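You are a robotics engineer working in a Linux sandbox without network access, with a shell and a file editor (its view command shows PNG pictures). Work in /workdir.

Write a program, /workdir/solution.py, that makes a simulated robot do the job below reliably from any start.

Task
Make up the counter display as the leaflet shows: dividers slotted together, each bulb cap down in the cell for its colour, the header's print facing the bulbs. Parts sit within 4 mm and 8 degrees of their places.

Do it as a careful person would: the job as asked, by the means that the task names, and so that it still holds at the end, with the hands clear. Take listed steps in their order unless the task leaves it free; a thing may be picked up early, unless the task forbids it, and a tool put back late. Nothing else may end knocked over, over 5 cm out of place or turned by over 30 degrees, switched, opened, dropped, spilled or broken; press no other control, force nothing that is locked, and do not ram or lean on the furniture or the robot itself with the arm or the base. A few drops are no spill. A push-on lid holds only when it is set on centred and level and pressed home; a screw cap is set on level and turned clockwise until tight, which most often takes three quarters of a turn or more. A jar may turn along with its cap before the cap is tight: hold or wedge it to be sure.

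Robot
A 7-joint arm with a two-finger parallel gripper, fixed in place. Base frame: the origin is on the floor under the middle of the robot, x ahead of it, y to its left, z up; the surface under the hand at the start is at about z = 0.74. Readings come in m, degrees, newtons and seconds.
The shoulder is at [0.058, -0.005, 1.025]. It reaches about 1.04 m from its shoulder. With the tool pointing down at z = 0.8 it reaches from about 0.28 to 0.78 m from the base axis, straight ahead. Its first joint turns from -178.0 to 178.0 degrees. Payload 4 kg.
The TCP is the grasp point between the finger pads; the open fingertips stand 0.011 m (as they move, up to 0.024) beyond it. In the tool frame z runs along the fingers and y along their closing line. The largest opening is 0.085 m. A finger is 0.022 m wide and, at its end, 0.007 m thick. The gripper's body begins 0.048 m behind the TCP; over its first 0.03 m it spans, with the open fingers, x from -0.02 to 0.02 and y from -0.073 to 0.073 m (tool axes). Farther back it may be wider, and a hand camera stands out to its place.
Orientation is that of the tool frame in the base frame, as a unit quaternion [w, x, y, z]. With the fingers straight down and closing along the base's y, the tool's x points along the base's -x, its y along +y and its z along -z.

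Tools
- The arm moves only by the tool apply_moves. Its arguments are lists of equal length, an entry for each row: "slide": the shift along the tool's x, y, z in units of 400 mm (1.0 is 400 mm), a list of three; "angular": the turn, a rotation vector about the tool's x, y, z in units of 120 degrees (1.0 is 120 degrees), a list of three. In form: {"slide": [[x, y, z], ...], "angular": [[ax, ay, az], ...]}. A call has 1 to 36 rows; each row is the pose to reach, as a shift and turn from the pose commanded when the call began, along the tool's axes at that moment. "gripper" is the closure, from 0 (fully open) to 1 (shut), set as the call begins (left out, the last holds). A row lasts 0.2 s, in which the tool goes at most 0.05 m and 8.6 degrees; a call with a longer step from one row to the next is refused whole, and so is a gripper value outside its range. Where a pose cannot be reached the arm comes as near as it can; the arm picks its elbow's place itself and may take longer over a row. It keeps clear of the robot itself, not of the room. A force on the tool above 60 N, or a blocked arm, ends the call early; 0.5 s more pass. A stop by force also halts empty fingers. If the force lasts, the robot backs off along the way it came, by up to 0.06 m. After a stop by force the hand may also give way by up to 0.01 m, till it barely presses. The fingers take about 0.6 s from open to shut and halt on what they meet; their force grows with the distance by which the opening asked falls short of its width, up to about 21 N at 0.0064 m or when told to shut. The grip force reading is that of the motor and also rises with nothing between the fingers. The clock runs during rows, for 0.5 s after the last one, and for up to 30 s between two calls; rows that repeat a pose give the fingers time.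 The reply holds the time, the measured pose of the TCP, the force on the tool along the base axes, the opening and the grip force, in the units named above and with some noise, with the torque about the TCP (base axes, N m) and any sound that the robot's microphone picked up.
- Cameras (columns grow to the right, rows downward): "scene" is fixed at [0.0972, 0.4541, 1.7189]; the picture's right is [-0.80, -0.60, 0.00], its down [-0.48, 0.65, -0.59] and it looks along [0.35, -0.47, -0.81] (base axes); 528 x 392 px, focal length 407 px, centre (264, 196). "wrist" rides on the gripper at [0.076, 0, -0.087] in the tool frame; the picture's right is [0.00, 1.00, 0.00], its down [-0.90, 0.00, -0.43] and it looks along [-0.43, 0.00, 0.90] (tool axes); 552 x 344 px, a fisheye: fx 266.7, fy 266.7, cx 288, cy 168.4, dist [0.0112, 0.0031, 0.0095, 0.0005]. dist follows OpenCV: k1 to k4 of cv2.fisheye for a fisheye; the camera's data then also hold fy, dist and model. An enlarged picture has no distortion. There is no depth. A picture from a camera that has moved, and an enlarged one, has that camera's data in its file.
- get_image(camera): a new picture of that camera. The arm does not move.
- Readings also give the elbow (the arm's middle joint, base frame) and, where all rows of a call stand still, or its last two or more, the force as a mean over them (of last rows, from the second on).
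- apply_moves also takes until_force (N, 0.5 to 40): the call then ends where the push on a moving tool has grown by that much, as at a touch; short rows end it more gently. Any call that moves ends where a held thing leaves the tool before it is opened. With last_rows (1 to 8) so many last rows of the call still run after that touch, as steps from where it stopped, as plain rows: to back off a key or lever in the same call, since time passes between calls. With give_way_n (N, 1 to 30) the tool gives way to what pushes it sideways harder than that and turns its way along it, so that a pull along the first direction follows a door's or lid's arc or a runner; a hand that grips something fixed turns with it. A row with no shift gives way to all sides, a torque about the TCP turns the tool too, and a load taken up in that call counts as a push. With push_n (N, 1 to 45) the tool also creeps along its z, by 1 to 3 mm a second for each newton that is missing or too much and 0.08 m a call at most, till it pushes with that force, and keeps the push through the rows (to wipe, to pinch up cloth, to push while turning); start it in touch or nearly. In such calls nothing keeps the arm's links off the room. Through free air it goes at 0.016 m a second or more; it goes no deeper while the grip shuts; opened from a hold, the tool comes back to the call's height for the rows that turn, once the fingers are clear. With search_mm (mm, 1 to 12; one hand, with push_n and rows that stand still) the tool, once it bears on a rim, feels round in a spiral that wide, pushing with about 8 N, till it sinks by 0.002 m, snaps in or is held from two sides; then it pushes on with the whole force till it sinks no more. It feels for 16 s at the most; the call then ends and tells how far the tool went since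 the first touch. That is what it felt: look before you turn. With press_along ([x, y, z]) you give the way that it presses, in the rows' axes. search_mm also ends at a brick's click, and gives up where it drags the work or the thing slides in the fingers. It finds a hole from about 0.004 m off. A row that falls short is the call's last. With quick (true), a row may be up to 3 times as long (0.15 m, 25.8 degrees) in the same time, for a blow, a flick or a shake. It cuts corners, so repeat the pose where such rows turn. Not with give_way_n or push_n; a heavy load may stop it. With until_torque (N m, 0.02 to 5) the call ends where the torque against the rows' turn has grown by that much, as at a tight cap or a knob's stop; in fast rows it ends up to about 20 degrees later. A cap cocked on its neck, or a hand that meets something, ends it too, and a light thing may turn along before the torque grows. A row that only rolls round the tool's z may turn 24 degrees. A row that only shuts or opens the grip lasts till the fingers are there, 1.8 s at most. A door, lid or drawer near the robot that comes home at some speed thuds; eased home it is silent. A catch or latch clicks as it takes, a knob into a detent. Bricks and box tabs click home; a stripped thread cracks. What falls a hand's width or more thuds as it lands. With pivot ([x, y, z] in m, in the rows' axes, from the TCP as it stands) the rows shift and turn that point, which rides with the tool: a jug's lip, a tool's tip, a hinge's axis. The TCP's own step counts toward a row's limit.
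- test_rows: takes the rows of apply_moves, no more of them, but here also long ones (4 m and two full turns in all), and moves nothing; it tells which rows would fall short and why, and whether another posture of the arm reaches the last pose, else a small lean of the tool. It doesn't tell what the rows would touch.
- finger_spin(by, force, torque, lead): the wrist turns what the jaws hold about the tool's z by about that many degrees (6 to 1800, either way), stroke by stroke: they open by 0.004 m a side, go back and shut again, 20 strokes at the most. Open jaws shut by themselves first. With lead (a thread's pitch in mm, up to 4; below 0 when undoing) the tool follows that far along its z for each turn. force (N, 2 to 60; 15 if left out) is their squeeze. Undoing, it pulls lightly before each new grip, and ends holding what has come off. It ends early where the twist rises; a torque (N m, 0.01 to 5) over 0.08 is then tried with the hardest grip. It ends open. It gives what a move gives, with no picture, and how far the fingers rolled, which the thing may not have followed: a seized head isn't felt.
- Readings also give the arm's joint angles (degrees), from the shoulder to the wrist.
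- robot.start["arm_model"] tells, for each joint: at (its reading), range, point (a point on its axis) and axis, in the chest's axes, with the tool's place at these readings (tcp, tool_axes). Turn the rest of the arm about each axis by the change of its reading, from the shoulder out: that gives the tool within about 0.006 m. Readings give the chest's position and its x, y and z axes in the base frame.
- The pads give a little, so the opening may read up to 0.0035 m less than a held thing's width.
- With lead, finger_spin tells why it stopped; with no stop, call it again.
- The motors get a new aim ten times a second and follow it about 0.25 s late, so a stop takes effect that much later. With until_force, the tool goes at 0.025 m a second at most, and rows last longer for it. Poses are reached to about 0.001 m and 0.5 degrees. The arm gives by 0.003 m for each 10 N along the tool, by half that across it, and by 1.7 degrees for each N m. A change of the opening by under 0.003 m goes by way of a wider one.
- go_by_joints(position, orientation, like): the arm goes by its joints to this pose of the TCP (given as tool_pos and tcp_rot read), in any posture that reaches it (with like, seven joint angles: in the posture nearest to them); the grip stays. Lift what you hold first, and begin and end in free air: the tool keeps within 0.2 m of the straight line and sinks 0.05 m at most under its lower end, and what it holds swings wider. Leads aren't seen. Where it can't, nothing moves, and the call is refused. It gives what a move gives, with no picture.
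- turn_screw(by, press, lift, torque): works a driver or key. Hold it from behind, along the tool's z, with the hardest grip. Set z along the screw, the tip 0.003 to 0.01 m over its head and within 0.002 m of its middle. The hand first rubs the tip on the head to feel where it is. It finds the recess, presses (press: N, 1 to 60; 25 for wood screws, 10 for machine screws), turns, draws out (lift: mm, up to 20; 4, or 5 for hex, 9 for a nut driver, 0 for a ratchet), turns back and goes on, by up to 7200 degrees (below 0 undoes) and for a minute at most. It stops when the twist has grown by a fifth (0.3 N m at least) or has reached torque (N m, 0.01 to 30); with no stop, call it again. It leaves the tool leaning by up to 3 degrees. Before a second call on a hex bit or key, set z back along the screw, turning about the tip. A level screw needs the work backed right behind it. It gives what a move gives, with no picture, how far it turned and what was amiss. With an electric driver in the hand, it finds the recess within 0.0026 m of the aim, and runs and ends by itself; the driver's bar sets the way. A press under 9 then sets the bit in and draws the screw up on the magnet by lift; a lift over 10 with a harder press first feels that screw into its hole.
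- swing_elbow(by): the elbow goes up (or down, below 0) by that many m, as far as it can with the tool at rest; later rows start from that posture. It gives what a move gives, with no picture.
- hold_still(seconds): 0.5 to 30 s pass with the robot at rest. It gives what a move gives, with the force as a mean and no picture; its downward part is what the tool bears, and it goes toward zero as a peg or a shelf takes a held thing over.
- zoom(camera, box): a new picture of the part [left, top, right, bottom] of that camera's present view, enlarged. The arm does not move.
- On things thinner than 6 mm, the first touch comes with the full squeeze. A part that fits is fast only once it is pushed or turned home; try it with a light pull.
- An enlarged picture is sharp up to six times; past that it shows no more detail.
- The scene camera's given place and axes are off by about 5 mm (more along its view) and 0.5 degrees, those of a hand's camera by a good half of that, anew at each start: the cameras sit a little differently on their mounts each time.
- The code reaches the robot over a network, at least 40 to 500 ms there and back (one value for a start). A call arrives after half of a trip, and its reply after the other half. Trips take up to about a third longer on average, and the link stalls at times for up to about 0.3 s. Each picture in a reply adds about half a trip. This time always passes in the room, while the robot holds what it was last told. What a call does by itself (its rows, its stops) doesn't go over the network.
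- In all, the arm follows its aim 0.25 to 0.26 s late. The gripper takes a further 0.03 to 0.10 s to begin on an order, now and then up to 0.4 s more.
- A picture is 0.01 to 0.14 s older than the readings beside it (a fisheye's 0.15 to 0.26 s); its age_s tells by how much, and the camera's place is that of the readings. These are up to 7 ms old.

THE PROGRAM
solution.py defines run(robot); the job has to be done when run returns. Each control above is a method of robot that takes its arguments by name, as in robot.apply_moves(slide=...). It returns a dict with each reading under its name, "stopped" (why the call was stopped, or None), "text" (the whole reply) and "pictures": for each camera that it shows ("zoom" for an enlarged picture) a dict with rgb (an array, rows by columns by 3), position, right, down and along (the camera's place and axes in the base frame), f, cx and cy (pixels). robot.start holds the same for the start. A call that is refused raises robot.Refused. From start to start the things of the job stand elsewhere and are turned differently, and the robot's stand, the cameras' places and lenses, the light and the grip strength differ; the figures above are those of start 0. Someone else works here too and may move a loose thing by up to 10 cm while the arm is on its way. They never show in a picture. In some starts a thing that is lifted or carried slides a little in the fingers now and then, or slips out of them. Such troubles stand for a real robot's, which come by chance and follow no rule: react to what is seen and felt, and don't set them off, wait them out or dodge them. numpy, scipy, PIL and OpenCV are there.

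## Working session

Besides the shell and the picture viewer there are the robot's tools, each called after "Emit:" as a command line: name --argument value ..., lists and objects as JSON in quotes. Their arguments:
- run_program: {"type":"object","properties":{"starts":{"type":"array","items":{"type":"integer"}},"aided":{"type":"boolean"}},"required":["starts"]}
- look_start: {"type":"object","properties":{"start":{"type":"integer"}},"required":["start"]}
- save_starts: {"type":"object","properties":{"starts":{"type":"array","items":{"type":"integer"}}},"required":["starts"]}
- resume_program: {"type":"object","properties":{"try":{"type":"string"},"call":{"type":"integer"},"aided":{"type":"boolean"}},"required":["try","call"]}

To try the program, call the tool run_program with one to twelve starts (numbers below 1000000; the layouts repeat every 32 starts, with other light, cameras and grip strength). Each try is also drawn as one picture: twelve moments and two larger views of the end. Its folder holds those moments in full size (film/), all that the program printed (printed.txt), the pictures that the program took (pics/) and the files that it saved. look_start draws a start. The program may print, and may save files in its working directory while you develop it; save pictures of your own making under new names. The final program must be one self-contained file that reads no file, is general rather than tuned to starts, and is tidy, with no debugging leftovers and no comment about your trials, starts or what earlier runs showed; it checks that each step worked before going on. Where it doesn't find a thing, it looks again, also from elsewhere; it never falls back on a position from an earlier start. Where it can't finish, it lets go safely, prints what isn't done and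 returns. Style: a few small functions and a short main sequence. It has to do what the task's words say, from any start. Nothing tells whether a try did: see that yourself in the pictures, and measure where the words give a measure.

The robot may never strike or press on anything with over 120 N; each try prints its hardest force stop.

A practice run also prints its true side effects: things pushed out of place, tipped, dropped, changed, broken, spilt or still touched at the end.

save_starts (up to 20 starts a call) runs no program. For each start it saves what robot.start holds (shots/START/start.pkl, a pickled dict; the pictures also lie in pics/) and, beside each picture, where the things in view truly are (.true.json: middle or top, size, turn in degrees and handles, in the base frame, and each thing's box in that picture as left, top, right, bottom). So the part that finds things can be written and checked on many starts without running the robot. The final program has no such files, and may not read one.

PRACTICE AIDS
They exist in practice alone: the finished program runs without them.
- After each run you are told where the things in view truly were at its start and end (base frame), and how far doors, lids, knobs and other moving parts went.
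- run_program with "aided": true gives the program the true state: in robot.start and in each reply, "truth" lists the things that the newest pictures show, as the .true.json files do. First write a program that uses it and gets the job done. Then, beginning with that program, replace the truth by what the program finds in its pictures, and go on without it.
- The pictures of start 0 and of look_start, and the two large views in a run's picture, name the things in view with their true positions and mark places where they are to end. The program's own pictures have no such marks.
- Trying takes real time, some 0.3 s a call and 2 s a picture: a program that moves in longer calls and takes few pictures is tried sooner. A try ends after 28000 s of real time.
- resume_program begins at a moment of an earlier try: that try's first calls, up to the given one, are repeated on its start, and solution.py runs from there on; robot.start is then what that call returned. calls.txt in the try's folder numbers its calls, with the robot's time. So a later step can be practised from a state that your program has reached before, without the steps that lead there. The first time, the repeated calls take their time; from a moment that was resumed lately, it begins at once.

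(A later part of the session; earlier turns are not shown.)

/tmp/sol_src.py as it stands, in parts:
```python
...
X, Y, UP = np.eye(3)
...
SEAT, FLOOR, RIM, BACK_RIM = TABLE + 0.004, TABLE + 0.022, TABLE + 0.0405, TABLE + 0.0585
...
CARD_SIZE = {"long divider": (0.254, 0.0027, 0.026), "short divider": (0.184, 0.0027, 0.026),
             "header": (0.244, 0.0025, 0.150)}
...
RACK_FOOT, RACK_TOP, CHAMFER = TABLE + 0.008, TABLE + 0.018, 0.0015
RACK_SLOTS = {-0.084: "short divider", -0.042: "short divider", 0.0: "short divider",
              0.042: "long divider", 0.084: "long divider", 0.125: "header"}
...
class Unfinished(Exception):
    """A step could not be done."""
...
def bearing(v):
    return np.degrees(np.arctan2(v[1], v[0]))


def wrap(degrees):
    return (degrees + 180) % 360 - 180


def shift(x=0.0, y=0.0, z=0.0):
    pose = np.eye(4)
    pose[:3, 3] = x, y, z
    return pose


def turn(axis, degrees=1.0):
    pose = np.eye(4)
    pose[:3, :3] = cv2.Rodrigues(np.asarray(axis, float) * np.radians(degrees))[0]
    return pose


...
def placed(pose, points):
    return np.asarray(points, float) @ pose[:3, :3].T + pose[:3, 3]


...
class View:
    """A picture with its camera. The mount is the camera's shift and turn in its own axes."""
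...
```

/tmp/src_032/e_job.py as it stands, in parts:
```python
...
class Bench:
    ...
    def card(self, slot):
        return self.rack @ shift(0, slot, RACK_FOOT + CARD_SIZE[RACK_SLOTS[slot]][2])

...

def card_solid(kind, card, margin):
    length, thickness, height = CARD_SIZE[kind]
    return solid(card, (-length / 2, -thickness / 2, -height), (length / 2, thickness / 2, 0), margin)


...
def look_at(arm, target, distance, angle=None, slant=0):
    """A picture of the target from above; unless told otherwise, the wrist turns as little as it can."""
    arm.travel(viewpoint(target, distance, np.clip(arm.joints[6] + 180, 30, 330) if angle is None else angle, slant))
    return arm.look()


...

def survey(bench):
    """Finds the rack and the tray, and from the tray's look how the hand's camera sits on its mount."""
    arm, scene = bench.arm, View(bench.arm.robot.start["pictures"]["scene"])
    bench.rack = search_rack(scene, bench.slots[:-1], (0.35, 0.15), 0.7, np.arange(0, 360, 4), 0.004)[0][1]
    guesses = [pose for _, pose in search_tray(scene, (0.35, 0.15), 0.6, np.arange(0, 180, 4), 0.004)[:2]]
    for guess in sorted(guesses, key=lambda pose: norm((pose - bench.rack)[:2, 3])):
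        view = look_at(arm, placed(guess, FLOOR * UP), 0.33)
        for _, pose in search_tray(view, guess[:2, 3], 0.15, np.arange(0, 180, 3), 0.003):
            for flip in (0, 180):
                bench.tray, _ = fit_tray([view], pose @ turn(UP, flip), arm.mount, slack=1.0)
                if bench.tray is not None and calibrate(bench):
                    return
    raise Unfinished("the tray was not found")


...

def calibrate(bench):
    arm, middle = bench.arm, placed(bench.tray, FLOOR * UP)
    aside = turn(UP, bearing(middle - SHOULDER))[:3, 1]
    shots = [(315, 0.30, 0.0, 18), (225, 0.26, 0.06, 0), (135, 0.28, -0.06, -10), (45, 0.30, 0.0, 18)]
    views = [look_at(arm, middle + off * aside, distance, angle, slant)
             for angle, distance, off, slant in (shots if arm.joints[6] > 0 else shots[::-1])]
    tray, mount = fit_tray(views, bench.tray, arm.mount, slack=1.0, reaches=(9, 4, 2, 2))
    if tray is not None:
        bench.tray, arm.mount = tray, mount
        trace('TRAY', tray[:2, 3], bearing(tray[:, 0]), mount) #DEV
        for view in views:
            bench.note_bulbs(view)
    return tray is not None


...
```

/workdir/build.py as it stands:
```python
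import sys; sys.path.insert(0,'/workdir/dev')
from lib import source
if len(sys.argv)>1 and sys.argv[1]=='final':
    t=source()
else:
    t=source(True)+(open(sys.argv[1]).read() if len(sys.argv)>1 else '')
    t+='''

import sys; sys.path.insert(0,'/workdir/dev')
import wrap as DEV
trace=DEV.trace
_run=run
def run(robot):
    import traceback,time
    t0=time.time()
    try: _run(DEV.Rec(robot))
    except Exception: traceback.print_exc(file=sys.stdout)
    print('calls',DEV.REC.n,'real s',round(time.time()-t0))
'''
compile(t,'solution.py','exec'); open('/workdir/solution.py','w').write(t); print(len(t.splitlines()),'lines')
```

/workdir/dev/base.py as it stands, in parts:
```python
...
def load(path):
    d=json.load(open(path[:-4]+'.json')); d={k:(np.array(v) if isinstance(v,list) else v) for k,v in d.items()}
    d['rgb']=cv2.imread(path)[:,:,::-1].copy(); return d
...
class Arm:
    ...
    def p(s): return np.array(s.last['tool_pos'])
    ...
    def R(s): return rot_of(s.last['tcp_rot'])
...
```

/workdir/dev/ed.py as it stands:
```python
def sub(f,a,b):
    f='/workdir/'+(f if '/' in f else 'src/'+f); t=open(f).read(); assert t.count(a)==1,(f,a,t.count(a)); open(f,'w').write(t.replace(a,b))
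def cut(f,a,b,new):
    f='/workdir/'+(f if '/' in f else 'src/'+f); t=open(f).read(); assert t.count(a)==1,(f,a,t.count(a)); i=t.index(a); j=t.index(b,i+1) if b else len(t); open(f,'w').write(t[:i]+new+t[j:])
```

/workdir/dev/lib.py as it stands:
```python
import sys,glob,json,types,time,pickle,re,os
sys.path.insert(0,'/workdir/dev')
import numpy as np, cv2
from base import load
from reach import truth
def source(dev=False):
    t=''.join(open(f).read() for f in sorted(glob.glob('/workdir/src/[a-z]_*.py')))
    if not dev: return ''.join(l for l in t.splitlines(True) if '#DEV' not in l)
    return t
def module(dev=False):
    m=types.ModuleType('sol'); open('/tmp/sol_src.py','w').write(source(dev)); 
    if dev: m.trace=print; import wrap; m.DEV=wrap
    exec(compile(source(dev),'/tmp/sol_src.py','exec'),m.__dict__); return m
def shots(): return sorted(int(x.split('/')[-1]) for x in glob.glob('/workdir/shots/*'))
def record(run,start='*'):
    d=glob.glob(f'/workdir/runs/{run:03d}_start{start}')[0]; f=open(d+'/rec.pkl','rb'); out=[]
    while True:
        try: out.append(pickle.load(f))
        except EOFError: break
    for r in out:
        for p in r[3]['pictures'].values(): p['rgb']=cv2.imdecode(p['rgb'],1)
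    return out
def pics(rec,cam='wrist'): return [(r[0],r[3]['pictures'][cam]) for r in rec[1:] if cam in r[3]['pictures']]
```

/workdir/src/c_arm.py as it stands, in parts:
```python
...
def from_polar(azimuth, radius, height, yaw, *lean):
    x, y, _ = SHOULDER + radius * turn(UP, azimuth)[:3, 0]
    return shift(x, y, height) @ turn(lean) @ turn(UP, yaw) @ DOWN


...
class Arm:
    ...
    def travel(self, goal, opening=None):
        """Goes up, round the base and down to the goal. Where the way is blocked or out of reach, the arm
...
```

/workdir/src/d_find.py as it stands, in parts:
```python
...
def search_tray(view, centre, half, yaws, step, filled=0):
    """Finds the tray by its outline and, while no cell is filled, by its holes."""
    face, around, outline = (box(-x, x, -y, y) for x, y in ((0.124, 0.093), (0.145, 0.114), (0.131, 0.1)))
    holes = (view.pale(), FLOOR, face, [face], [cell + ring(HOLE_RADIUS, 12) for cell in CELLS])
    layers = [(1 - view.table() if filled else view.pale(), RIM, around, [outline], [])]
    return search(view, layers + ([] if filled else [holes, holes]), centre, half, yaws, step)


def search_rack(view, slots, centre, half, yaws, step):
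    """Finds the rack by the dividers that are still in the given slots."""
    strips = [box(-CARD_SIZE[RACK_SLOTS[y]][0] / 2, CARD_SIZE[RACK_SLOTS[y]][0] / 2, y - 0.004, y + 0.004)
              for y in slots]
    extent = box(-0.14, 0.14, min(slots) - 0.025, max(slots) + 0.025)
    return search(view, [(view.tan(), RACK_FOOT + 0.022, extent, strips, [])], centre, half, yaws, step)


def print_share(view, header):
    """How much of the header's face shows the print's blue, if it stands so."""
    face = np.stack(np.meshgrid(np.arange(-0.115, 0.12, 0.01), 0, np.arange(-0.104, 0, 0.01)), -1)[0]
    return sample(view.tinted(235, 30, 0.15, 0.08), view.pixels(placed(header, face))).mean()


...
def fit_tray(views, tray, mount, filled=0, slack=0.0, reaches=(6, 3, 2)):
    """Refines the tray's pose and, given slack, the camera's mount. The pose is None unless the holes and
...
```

```bash
cd /workdir; grep -h "NOTE\|go_by\|tray fit\|RACK" runs/035_*/log.txt | cut -c1-420; grep -h "^  #[1-5] " runs/035_start41/log.txt | sed -e 's/.* t=/t=/' | cut -c1-200
```

```text
NOTE untangle [126.6, -52.2, 74.0, 94.3, 50.4, 99.9, 130.1]
  #3 go_by_joints {'position': [np.float64(0.5094865809957243), np.float64(-0.021489846550734253), np.float64(1.08)], 'orientation': [np.float64(6.123233995736766e-17), np.float64(0.0), np.float64(1.0), np.float64(0.0)], 'like': [np.float64(-2.737213313687742), 20, 0, 80, 0, 80, np.float64(-177.26278668631227)]} t=20.8 p=[0.5096, -0.0215, 1.0798] F=[-0.3, 0.0, -0.9] T=[-0.01, 0.01, -0.01] w=0.085 g=0.0 j=[1, 19, 6, 7
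   tray fit [ 0.0001 -0.0013 -0.0905] [ 22.  14.   0.  23. 139.] [ 24.  14.  17.  24. 139.]
   tray fit [ 0.001   0.     -0.0918] [ 18.  24.  24.  15. 139.] [ 18.  24.  24.  15. 139.]
   tray fit [ 0.0019  0.0012 -0.0779] [ 82.  75.  90.  78. 563.] [ 82.  76.  90.  80. 563.]
RACK 0.6388242 0.6077215 [0.203 0.608] -46.00000000000001
NOTE untangle [125.3, -51.3, 75.3, 94.7, 49.7, 98.4, 131.7]
  #3 go_by_joints {'position': [np.float64(0.5091745870640805), np.float64(-0.027243170443485582), np.float64(1.08)], 'orientation': [np.float64(6.123233995736766e-17), np.float64(0.0), np.float64(1.0), np.float64(0.0)], 'like': [np.float64(-3.470830577657725), 20, 0, 80, 0, 80, np.float64(-176.52916942234228)]} t=20.8 p=[0.5089, -0.0269, 1.0799] F=[0.5, -0.5, -1.5] T=[-0.01, -0.03, -0.02] w=0.0853 g=0.0 j=[0, 19, 6,
   tray fit [-0.0002  0.0008 -0.1667] [ 22.  15.   0.  24. 139.] [ 24.  15.  17.  24. 139.]
   tray fit [ 0.0012 -0.0025 -0.1559] [ 18.  24.  24.  16. 139.] [ 18.  24.  24.  16. 139.]
   tray fit [0.0006 0.0005 0.1569] [ 83.  75.  91.  79. 565.] [ 83.  76.  91.  80. 565.]
RACK 0.5864583 0.6616803 [0.196 0.616] -46.00000000000001
t=2.4 p=[0.4591, -0.0242, 1.0436] F=[0.9, -0.2, 0.1] T=[0.01, 0.0, -0.02] w=0.0853 g=0.0 j=[125, -51, 75, 93, 49, 100, 132]  
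t=4.2 p=[0.509, -0.0267, 1.0801] F=[-0.1, -0.5, -0.4] T=[-0.01, 0.0, 0.01] w=0.0853 g=0.0 j=[133, -50, 79, 79, 52, 106, 139]  
t=20.8 p=[0.5089, -0.0269, 1.0799] F=[0.5, -0.5, -1.5] T=[-0.01, -0.03, -0.02] w=0.0853 g=0.0 j=[0, 19, 6, 77, -2, 84, -174]  
t=25.0 p=[0.5075, 0.1203, 1.0491] F=[-0.2, 0.2, -0.1] T=[-0.03, -0.05, -0.01] w=0.0853 g=0.0 j=[-1, 24, -25, 78, 10, 81, -70]  
t=29.0 p=[0.4589, 0.2609, 1.0201] F=[0.3, 0.4, 0.1] T=[-0.01, 0.01, 0.02] w=0.0853 g=0.0 j=[2, 35, -56, 79, 28, 82, 26]  
```

Emit:
save_starts --starts '[57,58,59,60,61,62,63,64,66,67,68,69,70,71,72,74,75,76,77,78]'

```text
shots/57: start.pkl, pics/000_scene.true.json, pics/000_wrist.true.json
shots/58: start.pkl, pics/000_scene.true.json, pics/000_wrist.true.json
shots/59: start.pkl, pics/000_scene.true.json, pics/000_wrist.true.json
shots/60: start.pkl, pics/000_scene.true.json, pics/000_wrist.true.json
shots/61: start.pkl, pics/000_scene.true.json, pics/000_wrist.true.json
shots/62: start.pkl, pics/000_scene.true.json, pics/000_wrist.true.json
shots/63: start.pkl, pics/000_scene.true.json, pics/000_wrist.true.json
shots/64: start.pkl, pics/000_scene.true.json, pics/000_wrist.true.json
shots/66: start.pkl, pics/000_scene.true.json, pics/000_wrist.true.json
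shots/67: start.pkl, pics/000_scene.true.json, pics/000_wrist.true.json
shots/68: start.pkl, pics/000_scene.true.json, pics/000_wrist.true.json
shots/69: start.pkl, pics/000_scene.true.json, pics/000_wrist.true.json
shots/70: start.pkl, pics/000_scene.true.json, pics/000_wrist.true.json
shots/71: start.pkl, pics/000_scene.true.json, pics/000_wrist.true.json
shots/72: start.pkl, pics/000_scene.true.json, pics/000_wrist.true.json
shots/74: start.pkl, pics/000_scene.true.json, pics/000_wrist.true.json
shots/75: start.pkl, pics/000_scene.true.json, pics/000_wrist.true.json
shots/76: start.pkl, pics/000_scene.true.json, pics/000_wrist.true.json
shots/77: start.pkl, pics/000_scene.true.json, pics/000_wrist.true.json
shots/78: start.pkl, pics/000_scene.true.json, pics/000_wrist.true.json
```

Emit:
save_starts --starts '[79,80,81,82,83,84,85,86,87,88,89,90,91,92,93,94,95,96,97,98]'

```text
shots/79: start.pkl, pics/000_scene.true.json, pics/000_wrist.true.json
shots/80: start.pkl, pics/000_scene.true.json, pics/000_wrist.true.json
shots/81: start.pkl, pics/000_scene.true.json, pics/000_wrist.true.json
shots/82: start.pkl, pics/000_scene.true.json, pics/000_wrist.true.json
shots/83: start.pkl, pics/000_scene.true.json, pics/000_wrist.true.json
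shots/84: start.pkl, pics/000_scene.true.json, pics/000_wrist.true.json
shots/85: start.pkl, pics/000_scene.true.json, pics/000_wrist.true.json
shots/86: start.pkl, pics/000_scene.true.json, pics/000_wrist.true.json
shots/87: start.pkl, pics/000_scene.true.json, pics/000_wrist.true.json
shots/88: start.pkl, pics/000_scene.true.json, pics/000_wrist.true.json
shots/89: start.pkl, pics/000_scene.true.json, pics/000_wrist.true.json
shots/90: start.pkl, pics/000_scene.true.json, pics/000_wrist.true.json
shots/91: start.pkl, pics/000_scene.true.json, pics/000_wrist.true.json
shots/92: start.pkl, pics/000_scene.true.json, pics/000_wrist.true.json
shots/93: start.pkl, pics/000_scene.true.json, pics/000_wrist.true.json
shots/94: start.pkl, pics/000_scene.true.json, pics/000_wrist.true.json
shots/95: start.pkl, pics/000_scene.true.json, pics/000_wrist.true.json
shots/96: start.pkl, pics/000_scene.true.json, pics/000_wrist.true.json
shots/97: start.pkl, pics/000_scene.true.json, pics/000_wrist.true.json
shots/98: start.pkl, pics/000_scene.true.json, pics/000_wrist.true.json
```

```bash
cd /workdir/dev; cat > t_scene2.py <<'E'
from lib import *
m=module(); 
for s in shots():
    if s<42: continue
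    q=pickle.load(open(f'/workdir/shots/{s}/start.pkl','rb')); T=json.load(open(f'/workdir/shots/{s}/pics/000_scene.true.json')); T=T if isinstance(T,list) else T['things']
    j=q['joint angles']; az=m.wrap(j[0]-m.bearing(np.array(q['tool_pos'])-m.SHOULDER))
    v=m.View(q['pictures']['scene']); R=m.search_rack(v,list(m.RACK_SLOTS)[:-1],(0.35,0.15),0.7,np.arange(0,360,4),0.004)
    G=m.search_tray(v,(0.35,0.15),0.6,np.arange(0,180,4),0.004)[:2]
    tray=[t for t in T if 'tray' in t['name']][0]['centre']; D=np.array([t['centre'] for t in T if 'divider' in t['name'] and 'stand' not in t['name']]).mean(0)
    g=sorted(G,key=lambda e:np.linalg.norm((e[1]-R[0][1])[:2,3]))
    er=np.linalg.norm(R[0][1][:2,3]-D[:2]); et=[np.linalg.norm(p[:2,3]-tray[:2]) for _,p in g]
    if er>0.03 or et[0]>0.03 or abs(az)>45 or R[0][0]<1.5*R[1][0]: print(s,round(az),'rack',er.round(3),[round(float(a),2) for a,_ in R],'tray',np.round(et,3),[round(float(a),2) for a,_ in g])
E
python t_scene2.py
```

```text
43 -9 rack 0.037 [0.64, 0.28, 0.25] tray [0.024 0.308] [0.24, 0.25]
47 -31 rack 0.033 [0.58, 0.29, 0.28] tray [0.013 0.317] [0.26, 0.28]
52 -7 rack 0.03 [0.65, 0.22, 0.21] tray [0.011 0.363] [0.28, 0.28]
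60 -1 rack 0.036 [0.69, 0.22, 0.2] tray [0.016 0.349] [0.29, 0.29]
61 -45 rack 0.019 [0.69, 0.27, 0.24] tray [0.016 0.278] [0.32, 0.25]
72 -20 rack 0.009 [0.25, 0.22, 0.21] tray [0.009 0.337] [0.26, 0.3]
76 127 rack 0.002 [0.72, 0.29, 0.27] tray [0.009 0.324] [0.35, 0.24]
77 28 rack 0.046 [0.48, 0.2, 0.19] tray [0.018 0.34 ] [0.32, 0.31]
79 -44 rack 0.036 [0.47, 0.18, 0.18] tray [0.02  0.318] [0.26, 0.27]
84 -45 rack 0.009 [0.78, 0.24, 0.24] tray [0.007 0.357] [0.32, 0.26]
96 0 rack 0.026 [0.74, 0.23, 0.2] tray [0.03  0.282] [0.29, 0.2]
105 129 rack 0.005 [0.65, 0.27, 0.25] tray [0.004 0.292] [0.33, 0.29]
```

```bash
cd /workdir; ls shots/72/pics; python - <<'E'
import cv2,numpy as np,pickle
ims=[pickle.load(open(f'/workdir/shots/{s}/start.pkl','rb'))['pictures']['scene']['rgb'] for s in (72,77)]
cv2.imwrite('/workdir/v/a.png',cv2.resize(np.hstack(ims)[...,::-1],None,fx=1.3,fy=1.3))
E
```

```text
000_scene.json
000_scene.png
000_scene.true.json
000_wrist.json
000_wrist.png
000_wrist.true.json
```

View /workdir/v/a.png

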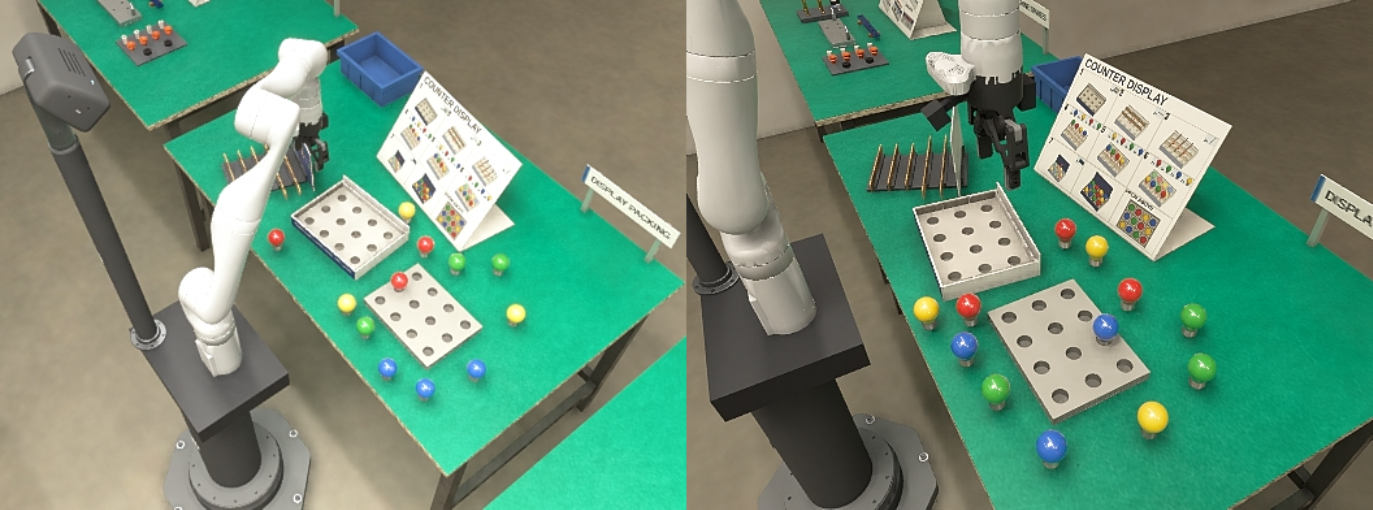

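```bash
cd /workdir/dev; cat > t_scene3.py <<'E'
from lib import *
m=module(); R=[]
for s in shots():
    q=pickle.load(open(f'/workdir/shots/{s}/start.pkl','rb')); T=json.load(open(f'/workdir/shots/{s}/pics/000_scene.true.json')); T=T if isinstance(T,list) else T['things']
    v=m.View(q['pictures']['scene']); G=m.search_tray(v,(0.35,0.15),0.6,np.arange(0,180,4),0.004)
    tray=[t for t in T if 'tray' in t['name']][0]['centre']; D=np.array([t['centre'] for t in T if 'divider' in t['name'] and 'stand' not in t['name']]).mean(0)
    k=np.argmin([np.linalg.norm(p[:2,3]-tray[:2]) for _,p in G])
    R.append([s,k,G[k][0],G[1][0],G[2][0],np.linalg.norm(G[2][1][:2,3]),np.abs(D-tray)[:2].max()])
R=np.array(R); np.set_printoptions(precision=2,suppress=True)
print(np.percentile(R,[0,5,50,95,100],axis=0)); print(R[np.argsort(R[:,2])[:5]])
E
python t_scene3.py
```

```text
[[  0.     0.     0.17   0.17   0.11   0.17   0.2 ]
 [  4.75   0.     0.25   0.22   0.12   0.45   0.22]
 [ 55.5    0.     0.3    0.27   0.13   0.82   0.26]
 [ 99.75   1.     0.34   0.31   0.15   0.9    0.34]
 [233.     1.     0.38   0.33   0.16   1.     0.34]]
[[33.    1.    0.17  0.17  0.14  0.87  0.2 ]
 [30.    1.    0.23  0.23  0.13  0.88  0.25]
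 [43.    1.    0.24  0.24  0.13  0.83  0.32]
 [11.    1.    0.24  0.24  0.12  0.47  0.32]
 [92.    1.    0.24  0.24  0.13  0.89  0.23]]
```

```bash
cd /workdir; python - <<'E'
import sys; sys.path.insert(0,'/workdir/dev')
from ed import *
cut('e_job.py','def survey(bench):','def calibrate','''def overviews(arm):
    """Pictures of the whole bench: the first one, then new ones with the arm out of the way on either side."""
    yield View(arm.robot.start["pictures"]["scene"])
    for azimuth in (-40, 70):
        arm.travel(from_polar(azimuth, 0.38, 1.08, azimuth + 180, 0, 0, 0))
        yield View(arm.robot.get_image(camera="scene")["pictures"]["scene"])


def survey(bench):
    """Finds the tray. The pad that holds spare bulbs looks much like it, so the one nearer the rack is tried first."""
    arm, middle = bench.arm, (0.35, 0.15)
    for scene in overviews(arm):
        rack = search_rack(scene, bench.slots[:-1], middle, 0.7, np.arange(0, 360, 4), 0.004)[0][1]
        guesses = [pose for score, pose in search_tray(scene, middle, 0.6, np.arange(0, 180, 4), 0.004) if score > 0.18]
        for guess in sorted(guesses, key=lambda pose: norm((pose - rack)[:2, 3])):
            view = look_at(arm, placed(guess, FLOOR * UP), 0.33)
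            found = search_tray(view, guess[:2, 3], 0.15, np.arange(0, 180, 3), 0.003)
            for (_, pose), flip in itertools.product(found, (0, 180)):
                bench.tray, _ = fit_tray([view], pose @ turn(UP, flip), arm.mount, slack=1.0)
                if bench.tray is not None and calibrate(bench):
                    return
    raise Unfinished("the tray was not found")


def find_rack(bench):
    """Finds the full rack by its dividers, and which way round it stands by the header's print."""
    slots, header = bench.slots[:-1], in_rack(max(RACK_SLOTS))
    for angle, scene in zip((None, 90, 270), overviews(bench.arm)):
        guess = search_rack(scene, slots, bench.tray[:2, 3], 0.45, np.arange(0, 360, 4), 0.004)[0][1]
        view = look_at(bench.arm, placed(guess, RACK_FOOT * UP), 0.38, angle)
        for score, rack in search_rack(view, slots, guess[:2, 3], 0.18, np.arange(0, 360, 2), 0.003)[:1]:
            bench.rack = max(rack, rack @ turn(UP, 180), key=lambda rack: print_share(view, rack @ header))
            trace('RACK', score, print_share(view, bench.rack @ header), bench.rack[:2, 3], bearing(bench.rack[:, 0])) #DEV
            if score > 0.3 and print_share(view, bench.rack @ header) > 0.2:
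                return
    raise Unfinished("the rack was not found")


''')
sub('e_job.py','''def calibrate(bench):
''','''def calibrate(bench):
    """Works out, from four looks at the tray, where it stands and how the hand's camera sits on its mount."""
''')
sub('e_job.py',"return self.rack @ shift(0, slot, RACK_FOOT + CARD_SIZE[RACK_SLOTS[slot]][2])","return self.rack @ in_rack(slot)")
sub('e_job.py','def card_solid(','''def in_rack(slot):
    return shift(0, slot, RACK_FOOT + CARD_SIZE[RACK_SLOTS[slot]][2])


def card_solid(''')
E
python build.py; cp -r src /tmp/src_036
```

```text
1454 lines
```

Emit:
run_program --starts '[65,76,72,43,45,46,47,48,49,50]' --aided true

```text
start 65: the program ran to its end; ended at 434 s after 190 calls; force stops 0; side effects: none; picture: runs/038_start65/film.png
truly, at the start (base frame, m): display tray middle [0.584, -0.193, 0.769], turned -137.0 degrees; long divider middle [0.819, -0.028, 0.761], turned -126.0 degrees; long divider middle [0.853, -0.052, 0.761], turned -126.0 degrees; short divider middle [0.716, 0.045, 0.761], turned -126.0 degrees; short divider middle [0.75, 0.021, 0.761], turned -126.0 degrees; short divider middle [0.784, -0.003, 0.761], turned -126.0 degrees; header card middle [0.885, -0.075, 0.823], turned -126.0 degrees; yellow party bulb middle [0.357, -0.594, 0.759], turned -121.0 degrees; blue party bulb middle [0.586, -0.584, 0.776], turned 75.0 degrees; green party bulb middle [0.228, -0.3, 0.776], turned 5.0 degrees; red party bulb middle [0.442, -0.388, 0.78], turned -135.0 degrees; blue party bulb middle [0.538, -0.439, 0.776], turned -121.0 degrees; green party bulb middle [0.126, -0.406, 0.776], turned -52.0 degrees; red party bulb middle [0.406, -0.487, 0.776], turned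 -164.0 degrees; yellow party bulb middle [0.359, -0.16, 0.776], turned -160.0 degrees; green party bulb middle [0.159, -0.504, 0.776], turned 48.0 degrees
truly, at the end (base frame, m): display tray middle [0.584, -0.192, 0.769], turned -137.0 degrees; long divider middle [0.602, -0.212, 0.775], turned -137.0 degrees; long divider middle [0.56, -0.167, 0.775], turned -137.0 degrees; short divider middle [0.699, 0.058, 0.749], turned -124.0 degrees; short divider middle [0.581, -0.189, 0.775], turned 133.0 degrees; short divider middle [0.626, -0.147, 0.775], turned -47.0 degrees; header card middle [0.884, -0.074, 0.823], turned -125.0 degrees; yellow party bulb middle [0.357, -0.594, 0.759], turned -121.0 degrees; blue party bulb middle [0.586, -0.584, 0.776], turned 75.0 degrees; green party bulb middle [0.228, -0.3, 0.776], turned 5.0 degrees; blue party bulb middle [0.538, -0.439, 0.776], turned -121.0 degrees; green party bulb middle [0.126, -0.406, 0.776], turned -52.0 degrees; yellow party bulb middle [0.359, -0.16, 0.776], turned -160.0 degrees; green party bulb middle [0.159, -0.504, 0.776], turned 48.0 degrees; red party bulb middle [0.47, -0.025, 0.776], turned -115.0 degrees; yellow party bulb middle [0.29, -0.213, 0.776], turned 107.0 degrees
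Not finished: a short divider could not be taken. Not in place: 12 x bulb, 1 x header, 1 x short divider
calls 190 real s 365

start 76: the program ran to its end; ended at 726 s after 351 calls; force stops 0; side effects: none; picture: runs/038_start76/film.png
truly, at the start (base frame, m): display tray middle [0.381, 0.393, 0.769], turned -29.0 degrees; long divider middle [0.198, 0.669, 0.761], turned -66.0 degrees; long divider middle [0.236, 0.686, 0.761], turned -66.0 degrees; short divider middle [0.082, 0.618, 0.761], turned -66.0 degrees; short divider middle [0.121, 0.635, 0.761], turned -66.0 degrees; short divider middle [0.159, 0.652, 0.761], turned -66.0 degrees; header card middle [0.273, 0.702, 0.823], turned -66.0 degrees; yellow party bulb middle [0.617, 0.468, 0.776], turned 119.0 degrees; blue party bulb middle [0.715, 0.005, 0.776], turned 146.0 degrees; green party bulb middle [0.732, 0.169, 0.78], turned -45.0 degrees; red party bulb middle [0.6, 0.301, 0.78], turned -45.0 degrees; blue party bulb middle [0.818, 0.257, 0.776], turned 42.0 degrees; green party bulb middle [0.616, 0.0, 0.776], turned 102.0 degrees; red party bulb middle [0.497, 0.562, 0.776], turned -3.0 degrees; yellow party bulb middle [0.6, 0.213, 0.78], turned -45.0 degrees; green party bulb middle [0.505, 0.104, 0.776], turned 7.0 degrees
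truly, at the end (base frame, m): display tray middle [0.36, 0.413, 0.769], turned -28.0 degrees; long divider middle [0.374, 0.436, 0.775], turned -29.0 degrees; long divider middle [0.343, 0.383, 0.775], turned -28.0 degrees; short divider middle [0.412, 0.38, 0.775], turned -120.0 degrees; short divider middle [0.358, 0.41, 0.775], turned -120.0 degrees; short divider middle [0.304, 0.439, 0.775], turned -120.0 degrees; header card middle [0.407, 0.496, 0.819], turned -28.0 degrees; yellow party bulb middle [0.416, 0.449, 0.78], turned 137.0 degrees; blue party bulb middle [0.298, 0.369, 0.781], turned -154.0 degrees; green party bulb middle [0.331, 0.424, 0.78], turned 1.0 degrees; red party bulb middle [0.386, 0.395, 0.78], turned -28.0 degrees; blue party bulb middle [0.47, 0.42, 0.78], turned 58.0 degrees; green party bulb middle [0.356, 0.34, 0.78], turned 149.0 degrees; red party bulb middle [0.361, 0.479, 0.78], turned 15.0 degrees; yellow party bulb middle [0.441, 0.365, 0.78], turned -28.0 degrees; green party bulb middle [0.306, 0.509, 0.78], turned 52.0 degrees
calls 351 real s 572

start 72: the program ran to its end; ended at 697 s after 335 calls; force stops 0; side effects: none; picture: runs/038_start72/film.png
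truly, at the start (base frame, m): display tray middle [0.546, 0.126, 0.769], turned -85.0 degrees; long divider middle [0.51, 0.446, 0.761], turned -107.0 degrees; long divider middle [0.55, 0.434, 0.761], turned -107.0 degrees; short divider middle [0.389, 0.484, 0.761], turned -107.0 degrees; short divider middle [0.429, 0.471, 0.761], turned -107.0 degrees; short divider middle [0.469, 0.459, 0.761], turned -107.0 degrees; header card middle [0.587, 0.422, 0.823], turned -107.0 degrees; yellow party bulb middle [0.693, -0.361, 0.776], turned -152.0 degrees; blue party bulb middle [0.345, -0.284, 0.776], turned 8.0 degrees; green party bulb middle [0.775, -0.226, 0.776], turned 68.0 degrees; red party bulb middle [0.658, -0.063, 0.776], turned -10.0 degrees; blue party bulb middle [0.509, -0.413, 0.776], turned 179.0 degrees; green party bulb middle [0.374, -0.163, 0.776], turned 10.0 degrees; red party bulb middle [0.525, -0.112, 0.78], turned -90.0 degrees; yellow party bulb middle [0.378, -0.082, 0.776], turned -39.0 degrees; green party bulb middle [0.686, -0.156, 0.776], turned 32.0 degrees
truly, at the end (base frame, m): display tray middle [0.532, 0.111, 0.769], turned -87.0 degrees; long divider middle [0.56, 0.112, 0.775], turned -88.0 degrees; long divider middle [0.498, 0.11, 0.775], turned -87.0 degrees; short divider middle [0.531, 0.049, 0.775], turned -179.0 degrees; short divider middle [0.529, 0.111, 0.775], turned -179.0 degrees; short divider middle [0.526, 0.173, 0.775], turned -178.0 degrees; header card middle [0.587, 0.42, 0.823], turned -108.0 degrees; yellow party bulb middle [0.462, 0.201, 0.78], turned -105.0 degrees; blue party bulb middle [0.595, 0.021, 0.78], turned 55.0 degrees; green party bulb middle [0.775, -0.226, 0.776], turned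 68.0 degrees; red party bulb middle [0.53, 0.08, 0.78], turned 8.0 degrees; blue party bulb middle [0.585, -0.365, 0.759], turned 140.0 degrees; green party bulb middle [0.59, 0.211, 0.78], turned 78.0 degrees; red party bulb middle [0.525, -0.112, 0.78], turned -90.0 degrees; yellow party bulb middle [0.535, 0.021, 0.781], turned -21.0 degrees; green party bulb middle [0.527, 0.142, 0.78], turned 65.0 degrees
Not finished: a blue bulb could not be put into its cell. Not in place: 3 x bulb, 1 x header
calls 335 real s 554

start 43: the program ran to its end; ended at 738 s after 313 calls; force stops 0; side effects: none; picture: runs/038_start43/film.png
truly, at the start (base frame, m): display tray middle [0.497, -0.012, 0.769], turned -91.0 degrees; long divider middle [0.475, 0.305, 0.761], turned -91.0 degrees; long divider middle [0.517, 0.304, 0.761], turned -91.0 degrees; short divider middle [0.349, 0.307, 0.761], turned -91.0 degrees; short divider middle [0.391, 0.307, 0.761], turned -91.0 degrees; short divider middle [0.433, 0.306, 0.761], turned -91.0 degrees; header card middle [0.557, 0.304, 0.823], turned -91.0 degrees; yellow party bulb middle [0.678, -0.091, 0.776], turned 7.0 degrees; blue party bulb middle [0.658, -0.478, 0.776], turned -133.0 degrees; green party bulb middle [0.336, -0.322, 0.776], turned 159.0 degrees; red party bulb middle [0.688, -0.188, 0.776], turned 160.0 degrees; blue party bulb middle [0.259, -0.043, 0.776], turned -128.0 degrees; green party bulb middle [0.331, -0.14, 0.776], turned -59.0 degrees; red party bulb middle [0.681, 0.076, 0.776], turned 25.0 degrees; yellow party bulb middle [0.387, -0.484, 0.776], turned -114.0 degrees; green party bulb middle [0.544, -0.503, 0.776], turned 74.0 degrees
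truly, at the end (base frame, m): display tray middle [0.495, -0.008, 0.769], turned -90.0 degrees; long divider middle [0.523, -0.007, 0.775], turned -90.0 degrees; long divider middle [0.46, -0.008, 0.775], turned -90.0 degrees; short divider middle [0.492, -0.07, 0.775], turned -180.0 degrees; short divider middle [0.492, -0.008, 0.775], turned -180.0 degrees; short divider middle [0.491, 0.055, 0.775], turned -179.0 degrees; header card middle [0.591, -0.006, 0.819], turned -90.0 degrees; yellow party bulb middle [0.554, -0.039, 0.78], turned 9.0 degrees; blue party bulb middle [0.43, 0.023, 0.78], turned -104.0 degrees; green party bulb middle [0.492, 0.023, 0.78], turned -157.0 degrees; red party bulb middle [0.43, -0.102, 0.78], turned 159.0 degrees; blue party bulb middle [0.554, -0.101, 0.78], turned -131.0 degrees; green party bulb middle [0.554, 0.085, 0.78], turned -15.0 degrees; red party bulb middle [0.492, -0.039, 0.78], turned 11.0 degrees; yellow party bulb middle [0.43, 0.085, 0.78], turned -53.0 degrees; green party bulb middle [0.43, -0.039, 0.78], turned 118.0 degrees
calls 313 real s 541

start 45: the program ran to its end; ended at 704 s after 316 calls; force stops 0; side effects: none; picture: runs/038_start45/film.png
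truly, at the start (base frame, m): display tray middle [0.441, 0.017, 0.769], turned -97.0 degrees; long divider middle [0.451, 0.335, 0.761], turned -114.0 degrees; long divider middle [0.489, 0.318, 0.761], turned -114.0 degrees; short divider middle [0.336, 0.386, 0.761], turned -114.0 degrees; short divider middle [0.374, 0.369, 0.761], turned -114.0 degrees; short divider middle [0.412, 0.352, 0.761], turned -114.0 degrees; header card middle [0.525, 0.302, 0.823], turned -114.0 degrees; yellow party bulb middle [0.505, -0.509, 0.776], turned -61.0 degrees; blue party bulb middle [0.537, -0.336, 0.78], turned -90.0 degrees; green party bulb middle [0.687, -0.385, 0.776], turned 56.0 degrees; red party bulb middle [0.627, -0.282, 0.776], turned 13.0 degrees; blue party bulb middle [0.31, -0.256, 0.776], turned -149.0 degrees; green party bulb middle [0.628, -0.475, 0.776], turned 148.0 degrees; red party bulb middle [0.611, -0.076, 0.776], turned 69.0 degrees; yellow party bulb middle [0.638, -0.153, 0.776], turned -36.0 degrees; green party bulb middle [0.321, -0.356, 0.776], turned 55.0 degrees
truly, at the end (base frame, m): display tray middle [0.447, 0.022, 0.769], turned -97.0 degrees; long divider middle [0.474, 0.019, 0.775], turned -97.0 degrees; long divider middle [0.412, 0.026, 0.775], turned -97.0 degrees; short divider middle [0.436, -0.039, 0.775], turned 174.0 degrees; short divider middle [0.443, 0.022, 0.775], turned 174.0 degrees; short divider middle [0.45, 0.084, 0.775], turned 174.0 degrees; header card middle [0.542, 0.009, 0.819], turned -96.0 degrees; yellow party bulb middle [0.392, 0.121, 0.78], turned 7.0 degrees; blue party bulb middle [0.454, 0.115, 0.78], turned -51.0 degrees; green party bulb middle [0.447, 0.052, 0.78], turned 98.0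 degrees; red party bulb middle [0.37, -0.062, 0.78], turned 37.0 degrees; blue party bulb middle [0.494, -0.078, 0.78], turned -111.0 degrees; green party bulb middle [0.378, -0.001, 0.78], turned -174.0 degrees; red party bulb middle [0.508, 0.046, 0.78], turned 75.0 degrees; yellow party bulb middle [0.432, -0.07, 0.78], turned -27.0 degrees; green party bulb middle [0.515, 0.108, 0.78], turned 128.0 degrees
calls 316 real s 533

start 46: the program ran to its end; ended at 728 s after 332 calls; force stops 0; side effects: none; picture: runs/038_start46/film.png
truly, at the start (base frame, m): display tray middle [0.382, 0.456, 0.769], turned 45.0 degrees; long divider middle [0.167, 0.706, 0.761], turned -24.0 degrees; long divider middle [0.184, 0.745, 0.761], turned -24.0 degrees; short divider middle [0.116, 0.591, 0.761], turned -24.0 degrees; short divider middle [0.133, 0.63, 0.761], turned -24.0 degrees; short divider middle [0.15, 0.668, 0.761], turned -24.0 degrees; header card middle [0.199, 0.781, 0.823], turned -24.0 degrees; yellow party bulb middle [0.598, 0.312, 0.776], turned 72.0 degrees; blue party bulb middle [0.732, 0.099, 0.776], turned 112.0 degrees; green party bulb middle [0.726, 0.319, 0.776], turned 100.0 degrees; red party bulb middle [0.665, -0.001, 0.776], turned -103.0 degrees; blue party bulb middle [0.573, 0.169, 0.78], turned -45.0 degrees; green party bulb middle [0.495, 0.058, 0.776], turned -51.0 degrees; red party bulb middle [0.158, 0.42, 0.776], turned -32.0 degrees; yellow party bulb middle [0.23, 0.295, 0.776], turned -20.0 degrees; green party bulb middle [0.407, 0.251, 0.776], turned -44.0 degrees
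truly, at the end (base frame, m): display tray middle [0.381, 0.45, 0.769], turned 46.0 degrees; long divider middle [0.362, 0.47, 0.775], turned 46.0 degrees; long divider middle [0.405, 0.426, 0.775], turned -134.0 degrees; short divider middle [0.427, 0.492, 0.775], turned -45.0 degrees; short divider middle [0.384, 0.448, 0.775], turned -46.0 degrees; short divider middle [0.341, 0.403, 0.775], turned -45.0 degrees; header card middle [0.313, 0.518, 0.819], turned 46.0 degrees; yellow party bulb middle [0.449, 0.515, 0.78], turned 104.0 degrees; blue party bulb middle [0.407, 0.382, 0.78], turned -172.0 degrees; green party bulb middle [0.362, 0.426, 0.78], turned 131.0 degrees; red party bulb middle [0.493, 0.471, 0.78], turned -57.0 degrees; blue party bulb middle [0.319, 0.381, 0.78], turned 31.0 degrees; green party bulb middle [0.445, 0.426, 0.78], turned 0.0 degrees; red party bulb middle [0.406, 0.471, 0.78], turned -31.0 degrees; yellow party bulb middle [0.361, 0.514, 0.78], turned -21.0 degrees; green party bulb middle [0.275, 0.424, 0.78], turned 1.0 degrees
calls 332 real s 569

start 47: the program ran to its end; ended at 596 s after 311 calls; force stops 0; side effects: none; picture: runs/038_start47/film.png
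truly, at the start (base frame, m): display tray middle [0.51, -0.04, 0.769], turned -89.0 degrees; long divider middle [0.485, 0.281, 0.761], turned -111.0 degrees; long divider middle [0.524, 0.266, 0.761], turned -111.0 degrees; short divider middle [0.367, 0.327, 0.761], turned -111.0 degrees; short divider middle [0.406, 0.312, 0.761], turned -111.0 degrees; short divider middle [0.446, 0.296, 0.761], turned -111.0 degrees; header card middle [0.561, 0.252, 0.823], turned -111.0 degrees; yellow party bulb middle [0.757, -0.314, 0.776], turned -57.0 degrees; blue party bulb middle [0.617, -0.232, 0.776], turned -172.0 degrees; green party bulb middle [0.586, -0.563, 0.776], turned -107.0 degrees; red party bulb middle [0.537, -0.262, 0.78], turned -90.0 degrees; blue party bulb middle [0.298, -0.386, 0.776], turned 29.0 degrees; green party bulb middle [0.306, -0.516, 0.776], turned -142.0 degrees; red party bulb middle [0.357, -0.023, 0.776], turned 162.0 degrees; yellow party bulb middle [0.325, -0.256, 0.776], turned 9.0 degrees; green party bulb middle [0.657, -0.419, 0.776], turned 35.0 degrees
truly, at the end (base frame, m): display tray middle [0.507, -0.036, 0.769], turned -88.0 degrees; long divider middle [0.534, -0.035, 0.775], turned -88.0 degrees; long divider middle [0.472, -0.038, 0.775], turned 92.0 degrees; short divider middle [0.506, -0.099, 0.775], turned -177.0 degrees; short divider middle [0.503, -0.037, 0.775], turned -178.0 degrees; short divider middle [0.501, 0.025, 0.775], turned -178.0 degrees; header card middle [0.603, -0.032, 0.819], turned -88.0 degrees; yellow party bulb middle [0.438, 0.054, 0.78], turned -25.0 degrees; blue party bulb middle [0.569, -0.127, 0.78], turned -154.0 degrees; green party bulb middle [0.502, -0.005, 0.78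], turned -44.0 degrees; red party bulb middle [0.505, -0.067, 0.78], turned -73.0 degrees; blue party bulb middle [0.5, 0.058, 0.78], turned 92.0 degrees; green party bulb middle [0.443, -0.069, 0.78], turned -125.0 degrees; red party bulb middle [0.564, -0.002, 0.78], turned 179.0 degrees; yellow party bulb middle [0.567, -0.064, 0.78], turned 56.0 degrees; green party bulb middle [0.562, 0.059, 0.78], turned 68.0 degrees
calls 311 real s 462

start 48: the program ran to its end; ended at 719 s after 333 calls; force stops 0; side effects: none; picture: runs/038_start48/film.png
truly, at the start (base frame, m): display tray middle [0.251, 0.424, 0.769], turned -124.0 degrees; long divider middle [0.073, 0.684, 0.761], turned -34.0 degrees; long divider middle [0.096, 0.719, 0.761], turned -34.0 degrees; short divider middle [0.003, 0.579, 0.761], turned -34.0 degrees; short divider middle [0.026, 0.614, 0.761], turned -34.0 degrees; short divider middle [0.049, 0.649, 0.761], turned -34.0 degrees; header card middle [0.118, 0.752, 0.823], turned -34.0 degrees; yellow party bulb middle [0.374, 0.597, 0.776], turned 148.0 degrees; blue party bulb middle [0.466, 0.076, 0.776], turned 56.0 degrees; green party bulb middle [0.756, 0.342, 0.776], turned 29.0 degrees; red party bulb middle [0.611, 0.449, 0.776], turned 127.0 degrees; blue party bulb middle [0.473, 0.484, 0.776], turned 26.0 degrees; green party bulb middle [0.647, 0.062, 0.776], turned -73.0 degrees; red party bulb middle [0.654, 0.363, 0.776], turned -101.0 degrees; yellow party bulb middle [0.494, 0.248, 0.78], turned -45.0 degrees; green party bulb middle [0.551, -0.002, 0.776], turned 31.0 degrees
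truly, at the end (base frame, m): display tray middle [0.253, 0.424, 0.769], turned -124.0 degrees; long divider middle [0.277, 0.409, 0.775], turned -124.0 degrees; long divider middle [0.226, 0.443, 0.775], turned -124.0 degrees; short divider middle [0.216, 0.374, 0.775], turned -33.0 degrees; short divider middle [0.251, 0.426, 0.775], turned -33.0 degrees; short divider middle [0.286, 0.477, 0.775], turned -33.0 degrees; header card middle [0.334, 0.37, 0.819], turned -124.0 degrees; yellow party bulb middle [0.285, 0.365, 0.78], turned 158.0 degrees; blue party bulb middle [0.216, 0.486, 0.78], turned 113.0 degrees; green party bulb middle [0.354, 0.469, 0.78], turned 85.0 degrees; red party bulb middle [0.233, 0.399, 0.78], turned 168.0 degrees; blue party bulb middle [0.25, 0.314, 0.78], turned 52.0 degrees; green party bulb middle [0.182, 0.434, 0.78], turned -1.0 degrees; red party bulb middle [0.147, 0.383, 0.78], turned -60.0 degrees; yellow party bulb middle [0.199, 0.348, 0.78], turned -3.0 degrees; green party bulb middle [0.269, 0.452, 0.78], turned 103.0 degrees
calls 329 real s 539

start 49: the program ran to its end; ended at 637 s after 316 calls; force stops 0; side effects: none; picture: runs/038_start49/film.png
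truly, at the start (base frame, m): display tray middle [0.478, -0.05, 0.769], turned -90.0 degrees; long divider middle [0.431, 0.294, 0.761], turned -76.0 degrees; long divider middle [0.471, 0.304, 0.761], turned -76.0 degrees; short divider middle [0.308, 0.263, 0.761], turned -76.0 degrees; short divider middle [0.349, 0.273, 0.761], turned -76.0 degrees; short divider middle [0.39, 0.283, 0.761], turned -76.0 degrees; header card middle [0.51, 0.314, 0.823], turned -76.0 degrees; yellow party bulb middle [0.581, -0.393, 0.776], turned -35.0 degrees; blue party bulb middle [0.734, -0.344, 0.776], turned 83.0 degrees; green party bulb middle [0.419, -0.53, 0.776], turned -112.0 degrees; red party bulb middle [0.318, -0.343, 0.776], turned 62.0 degrees; blue party bulb middle [0.312, -0.193, 0.776], turned 93.0 degrees; green party bulb middle [0.589, -0.525, 0.776], turned -12.0 degrees; red party bulb middle [0.62, -0.114, 0.776], turned 172.0 degrees; yellow party bulb middle [0.629, -0.291, 0.776], turned -125.0 degrees; green party bulb middle [0.413, -0.448, 0.78], turned -90.0 degrees
truly, at the end (base frame, m): display tray middle [0.479, -0.045, 0.769], turned -90.0 degrees; long divider middle [0.507, -0.045, 0.775], turned -90.0 degrees; long divider middle [0.445, -0.045, 0.775], turned -90.0 degrees; short divider middle [0.476, -0.107, 0.775], turned 179.0 degrees; short divider middle [0.476, -0.045, 0.775], turned 179.0 degrees; short divider middle [0.475, 0.017, 0.775], turned 179.0 degrees; header card middle [0.574, -0.043, 0.819], turned -90.0 degrees; yellow party bulb middle [0.413, 0.048, 0.78], turned -4.0 degrees; blue party bulb middle [0.475, 0.048, 0.78], turned 82.0 degrees; green party bulb middle [0.476, -0.015, 0.78], turned -51.0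 degrees; red party bulb middle [0.414, -0.138, 0.78], turned 108.0 degrees; blue party bulb middle [0.539, -0.138, 0.78], turned 123.0 degrees; green party bulb middle [0.414, -0.076, 0.78], turned 33.0 degrees; red party bulb middle [0.538, -0.013, 0.78], turned 160.0 degrees; yellow party bulb middle [0.539, -0.075, 0.78], turned -106.0 degrees; green party bulb middle [0.538, 0.049, 0.78], turned -15.0 degrees
calls 316 real s 503

start 50: the program ran to its end; ended at 648 s after 337 calls; force stops 0; side effects: none; picture: runs/038_start50/film.png
truly, at the start (base frame, m): display tray middle [0.438, 0.421, 0.769], turned 46.0 degrees; long divider middle [0.217, 0.582, 0.761], turned -41.0 degrees; long divider middle [0.244, 0.613, 0.761], turned -41.0 degrees; short divider middle [0.135, 0.486, 0.761], turned -41.0 degrees; short divider middle [0.162, 0.518, 0.761], turned -41.0 degrees; short divider middle [0.189, 0.55, 0.761], turned -41.0 degrees; header card middle [0.27, 0.644, 0.823], turned -41.0 degrees; yellow party bulb middle [0.676, 0.062, 0.776], turned -101.0 degrees; blue party bulb middle [0.657, 0.378, 0.776], turned 124.0 degrees; green party bulb middle [0.587, 0.029, 0.776], turned -109.0 degrees; red party bulb middle [0.238, 0.297, 0.776], turned -70.0 degrees; blue party bulb middle [0.573, 0.169, 0.78], turned -45.0 degrees; green party bulb middle [0.489, 0.048, 0.776], turned -83.0 degrees; red party bulb middle [0.431, 0.115, 0.776], turned 98.0 degrees; yellow party bulb middle [0.306, 0.254, 0.776], turned 79.0 degrees; green party bulb middle [0.354, 0.198, 0.776], turned -139.0 degrees
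truly, at the end (base frame, m): display tray middle [0.433, 0.418, 0.769], turned 45.0 degrees; long divider middle [0.413, 0.437, 0.775], turned -135.0 degrees; long divider middle [0.458, 0.394, 0.775], turned -135.0 degrees; short divider middle [0.479, 0.459, 0.775], turned -44.0 degrees; short divider middle [0.436, 0.416, 0.775], turned -44.0 degrees; short divider middle [0.391, 0.372, 0.775], turned -44.0 degrees; header card middle [0.366, 0.487, 0.819], turned 45.0 degrees; yellow party bulb middle [0.414, 0.306, 0.78], turned -71.0 degrees; blue party bulb middle [0.457, 0.525, 0.78], turned 140.0 degrees; green party bulb middle [0.501, 0.394, 0.78], turned -94.0 degrees; red party bulb middle [0.369, 0.437, 0.78], turned -86.0 degrees; blue party bulb middle [0.457, 0.35, 0.78], turned -30.0 degrees; green party bulb middle [0.415, 0.394, 0.78], turned -68.0 degrees; red party bulb middle [0.458, 0.438, 0.78], turned 113.0 degrees; yellow party bulb middle [0.413, 0.481, 0.78], turned 66.0 degrees; green party bulb middle [0.326, 0.393, 0.78], turned -109.0 degrees
calls 337 real s 520
```

```bash
cd /workdir; python dev/ev.py 38 | sed -e 's/#[0-9]* short 1[012]; //g' | cut -c1-1100
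```

```text
038_start43 (18 puts): #254 slid bulb [-0.5  1.8 -9.3] tilt 2; #258 short 9; #313 header print 0.7139745 True
038_start45 (18 puts): #43 short 17; #200 tray moved -0.005  0.005; #316 header print 0.66557544 True
038_start46 (19 puts): #181 slid bulb [ 1.4  0.9 -0.4] tilt 5; #274 short 13; #332 header print 0.7151212 True
038_start47 (18 puts): #284 slid header [3.  0.6 1.2] tilt 0; #311 header print 0.7279053 True
038_start48 (18 puts): #56 slid divider [-0.3  0.1  3.2] tilt 4; #58 short 9; #135 short 9; #209 put aside at [0.3884 0.3477 0.74  ] 0.049968995; #234 lying bulb at [0.375 0.33  0.762] cap toward 53; #237 untangle [31.6, 34.2, -0.2, 130.5, -111.3, 22.1, -57.6]; #305 slid header [-3.6  0.2  0.7] tilt 0; #329 header print 0.5223722 True
038_start49 (18 puts): #316 header print 0.6949981 True
038_start50 (20 puts): #94 divider not seated; #147 short 9; #162 tray moved -0.0044  0.0052; #162 slid bulb [ 0.1 -0.5  0.2] tilt 3; #337 header print 0.5993837 True
038_start65 (4 puts): #43 short 4; #88 SLIP p=[0.7173, 0.0217, 0.9705]; #88 card slipped
038_start72 (15 puts): #103 slid bulb [-0.6  1.1 -6.5] tilt 1; #119 tray moved  0.0047 -0.0038; #122 short 8; #281 lying bulb at [ 0.596 -0.358  0.762] cap toward -150; #288 lying bulb at [ 0.596 -0.357  0.762] cap toward -148; #295 lying bulb at [ 0.596 -0.358  0.762] cap toward -152; #302 lying bulb at [ 0.596 -0.358  0.762] cap toward -147; #309 lying bulb at [ 0.596 -0.358  0.762] cap toward -148; #316 lying bulb at [ 0.596 -0.357  0.762] cap toward -148; #323 lying bulb at [ 0.596 -0.357  0.762] cap toward -149; #330 lying bulb at [ 0.596 -0.358  0.762] cap toward -149
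038_start76 (20 puts): #0 untangle [117.6, -45.1, 80.4, 92.6, 44.5, 94.8, 143.8]; #31 short 14; #36 divider not seated; #42 notray; #42 slid divider [-1.5  0.4 -3.3] tilt 0; #114 short 5; #127 slid bulb [ 0.1  0.4 -3. ] tilt 0; #144 short 9; #157 slid bulb [ 1.   1.3 -4.1] tilt 1; #160 short 9; #192 short 14; #244 short 9; #257 tray moved -0.0063  0.0018; #330 slid header [-2.8 -0.3 -0.6] tilt 0; #351 header print 0.7199115 True
```

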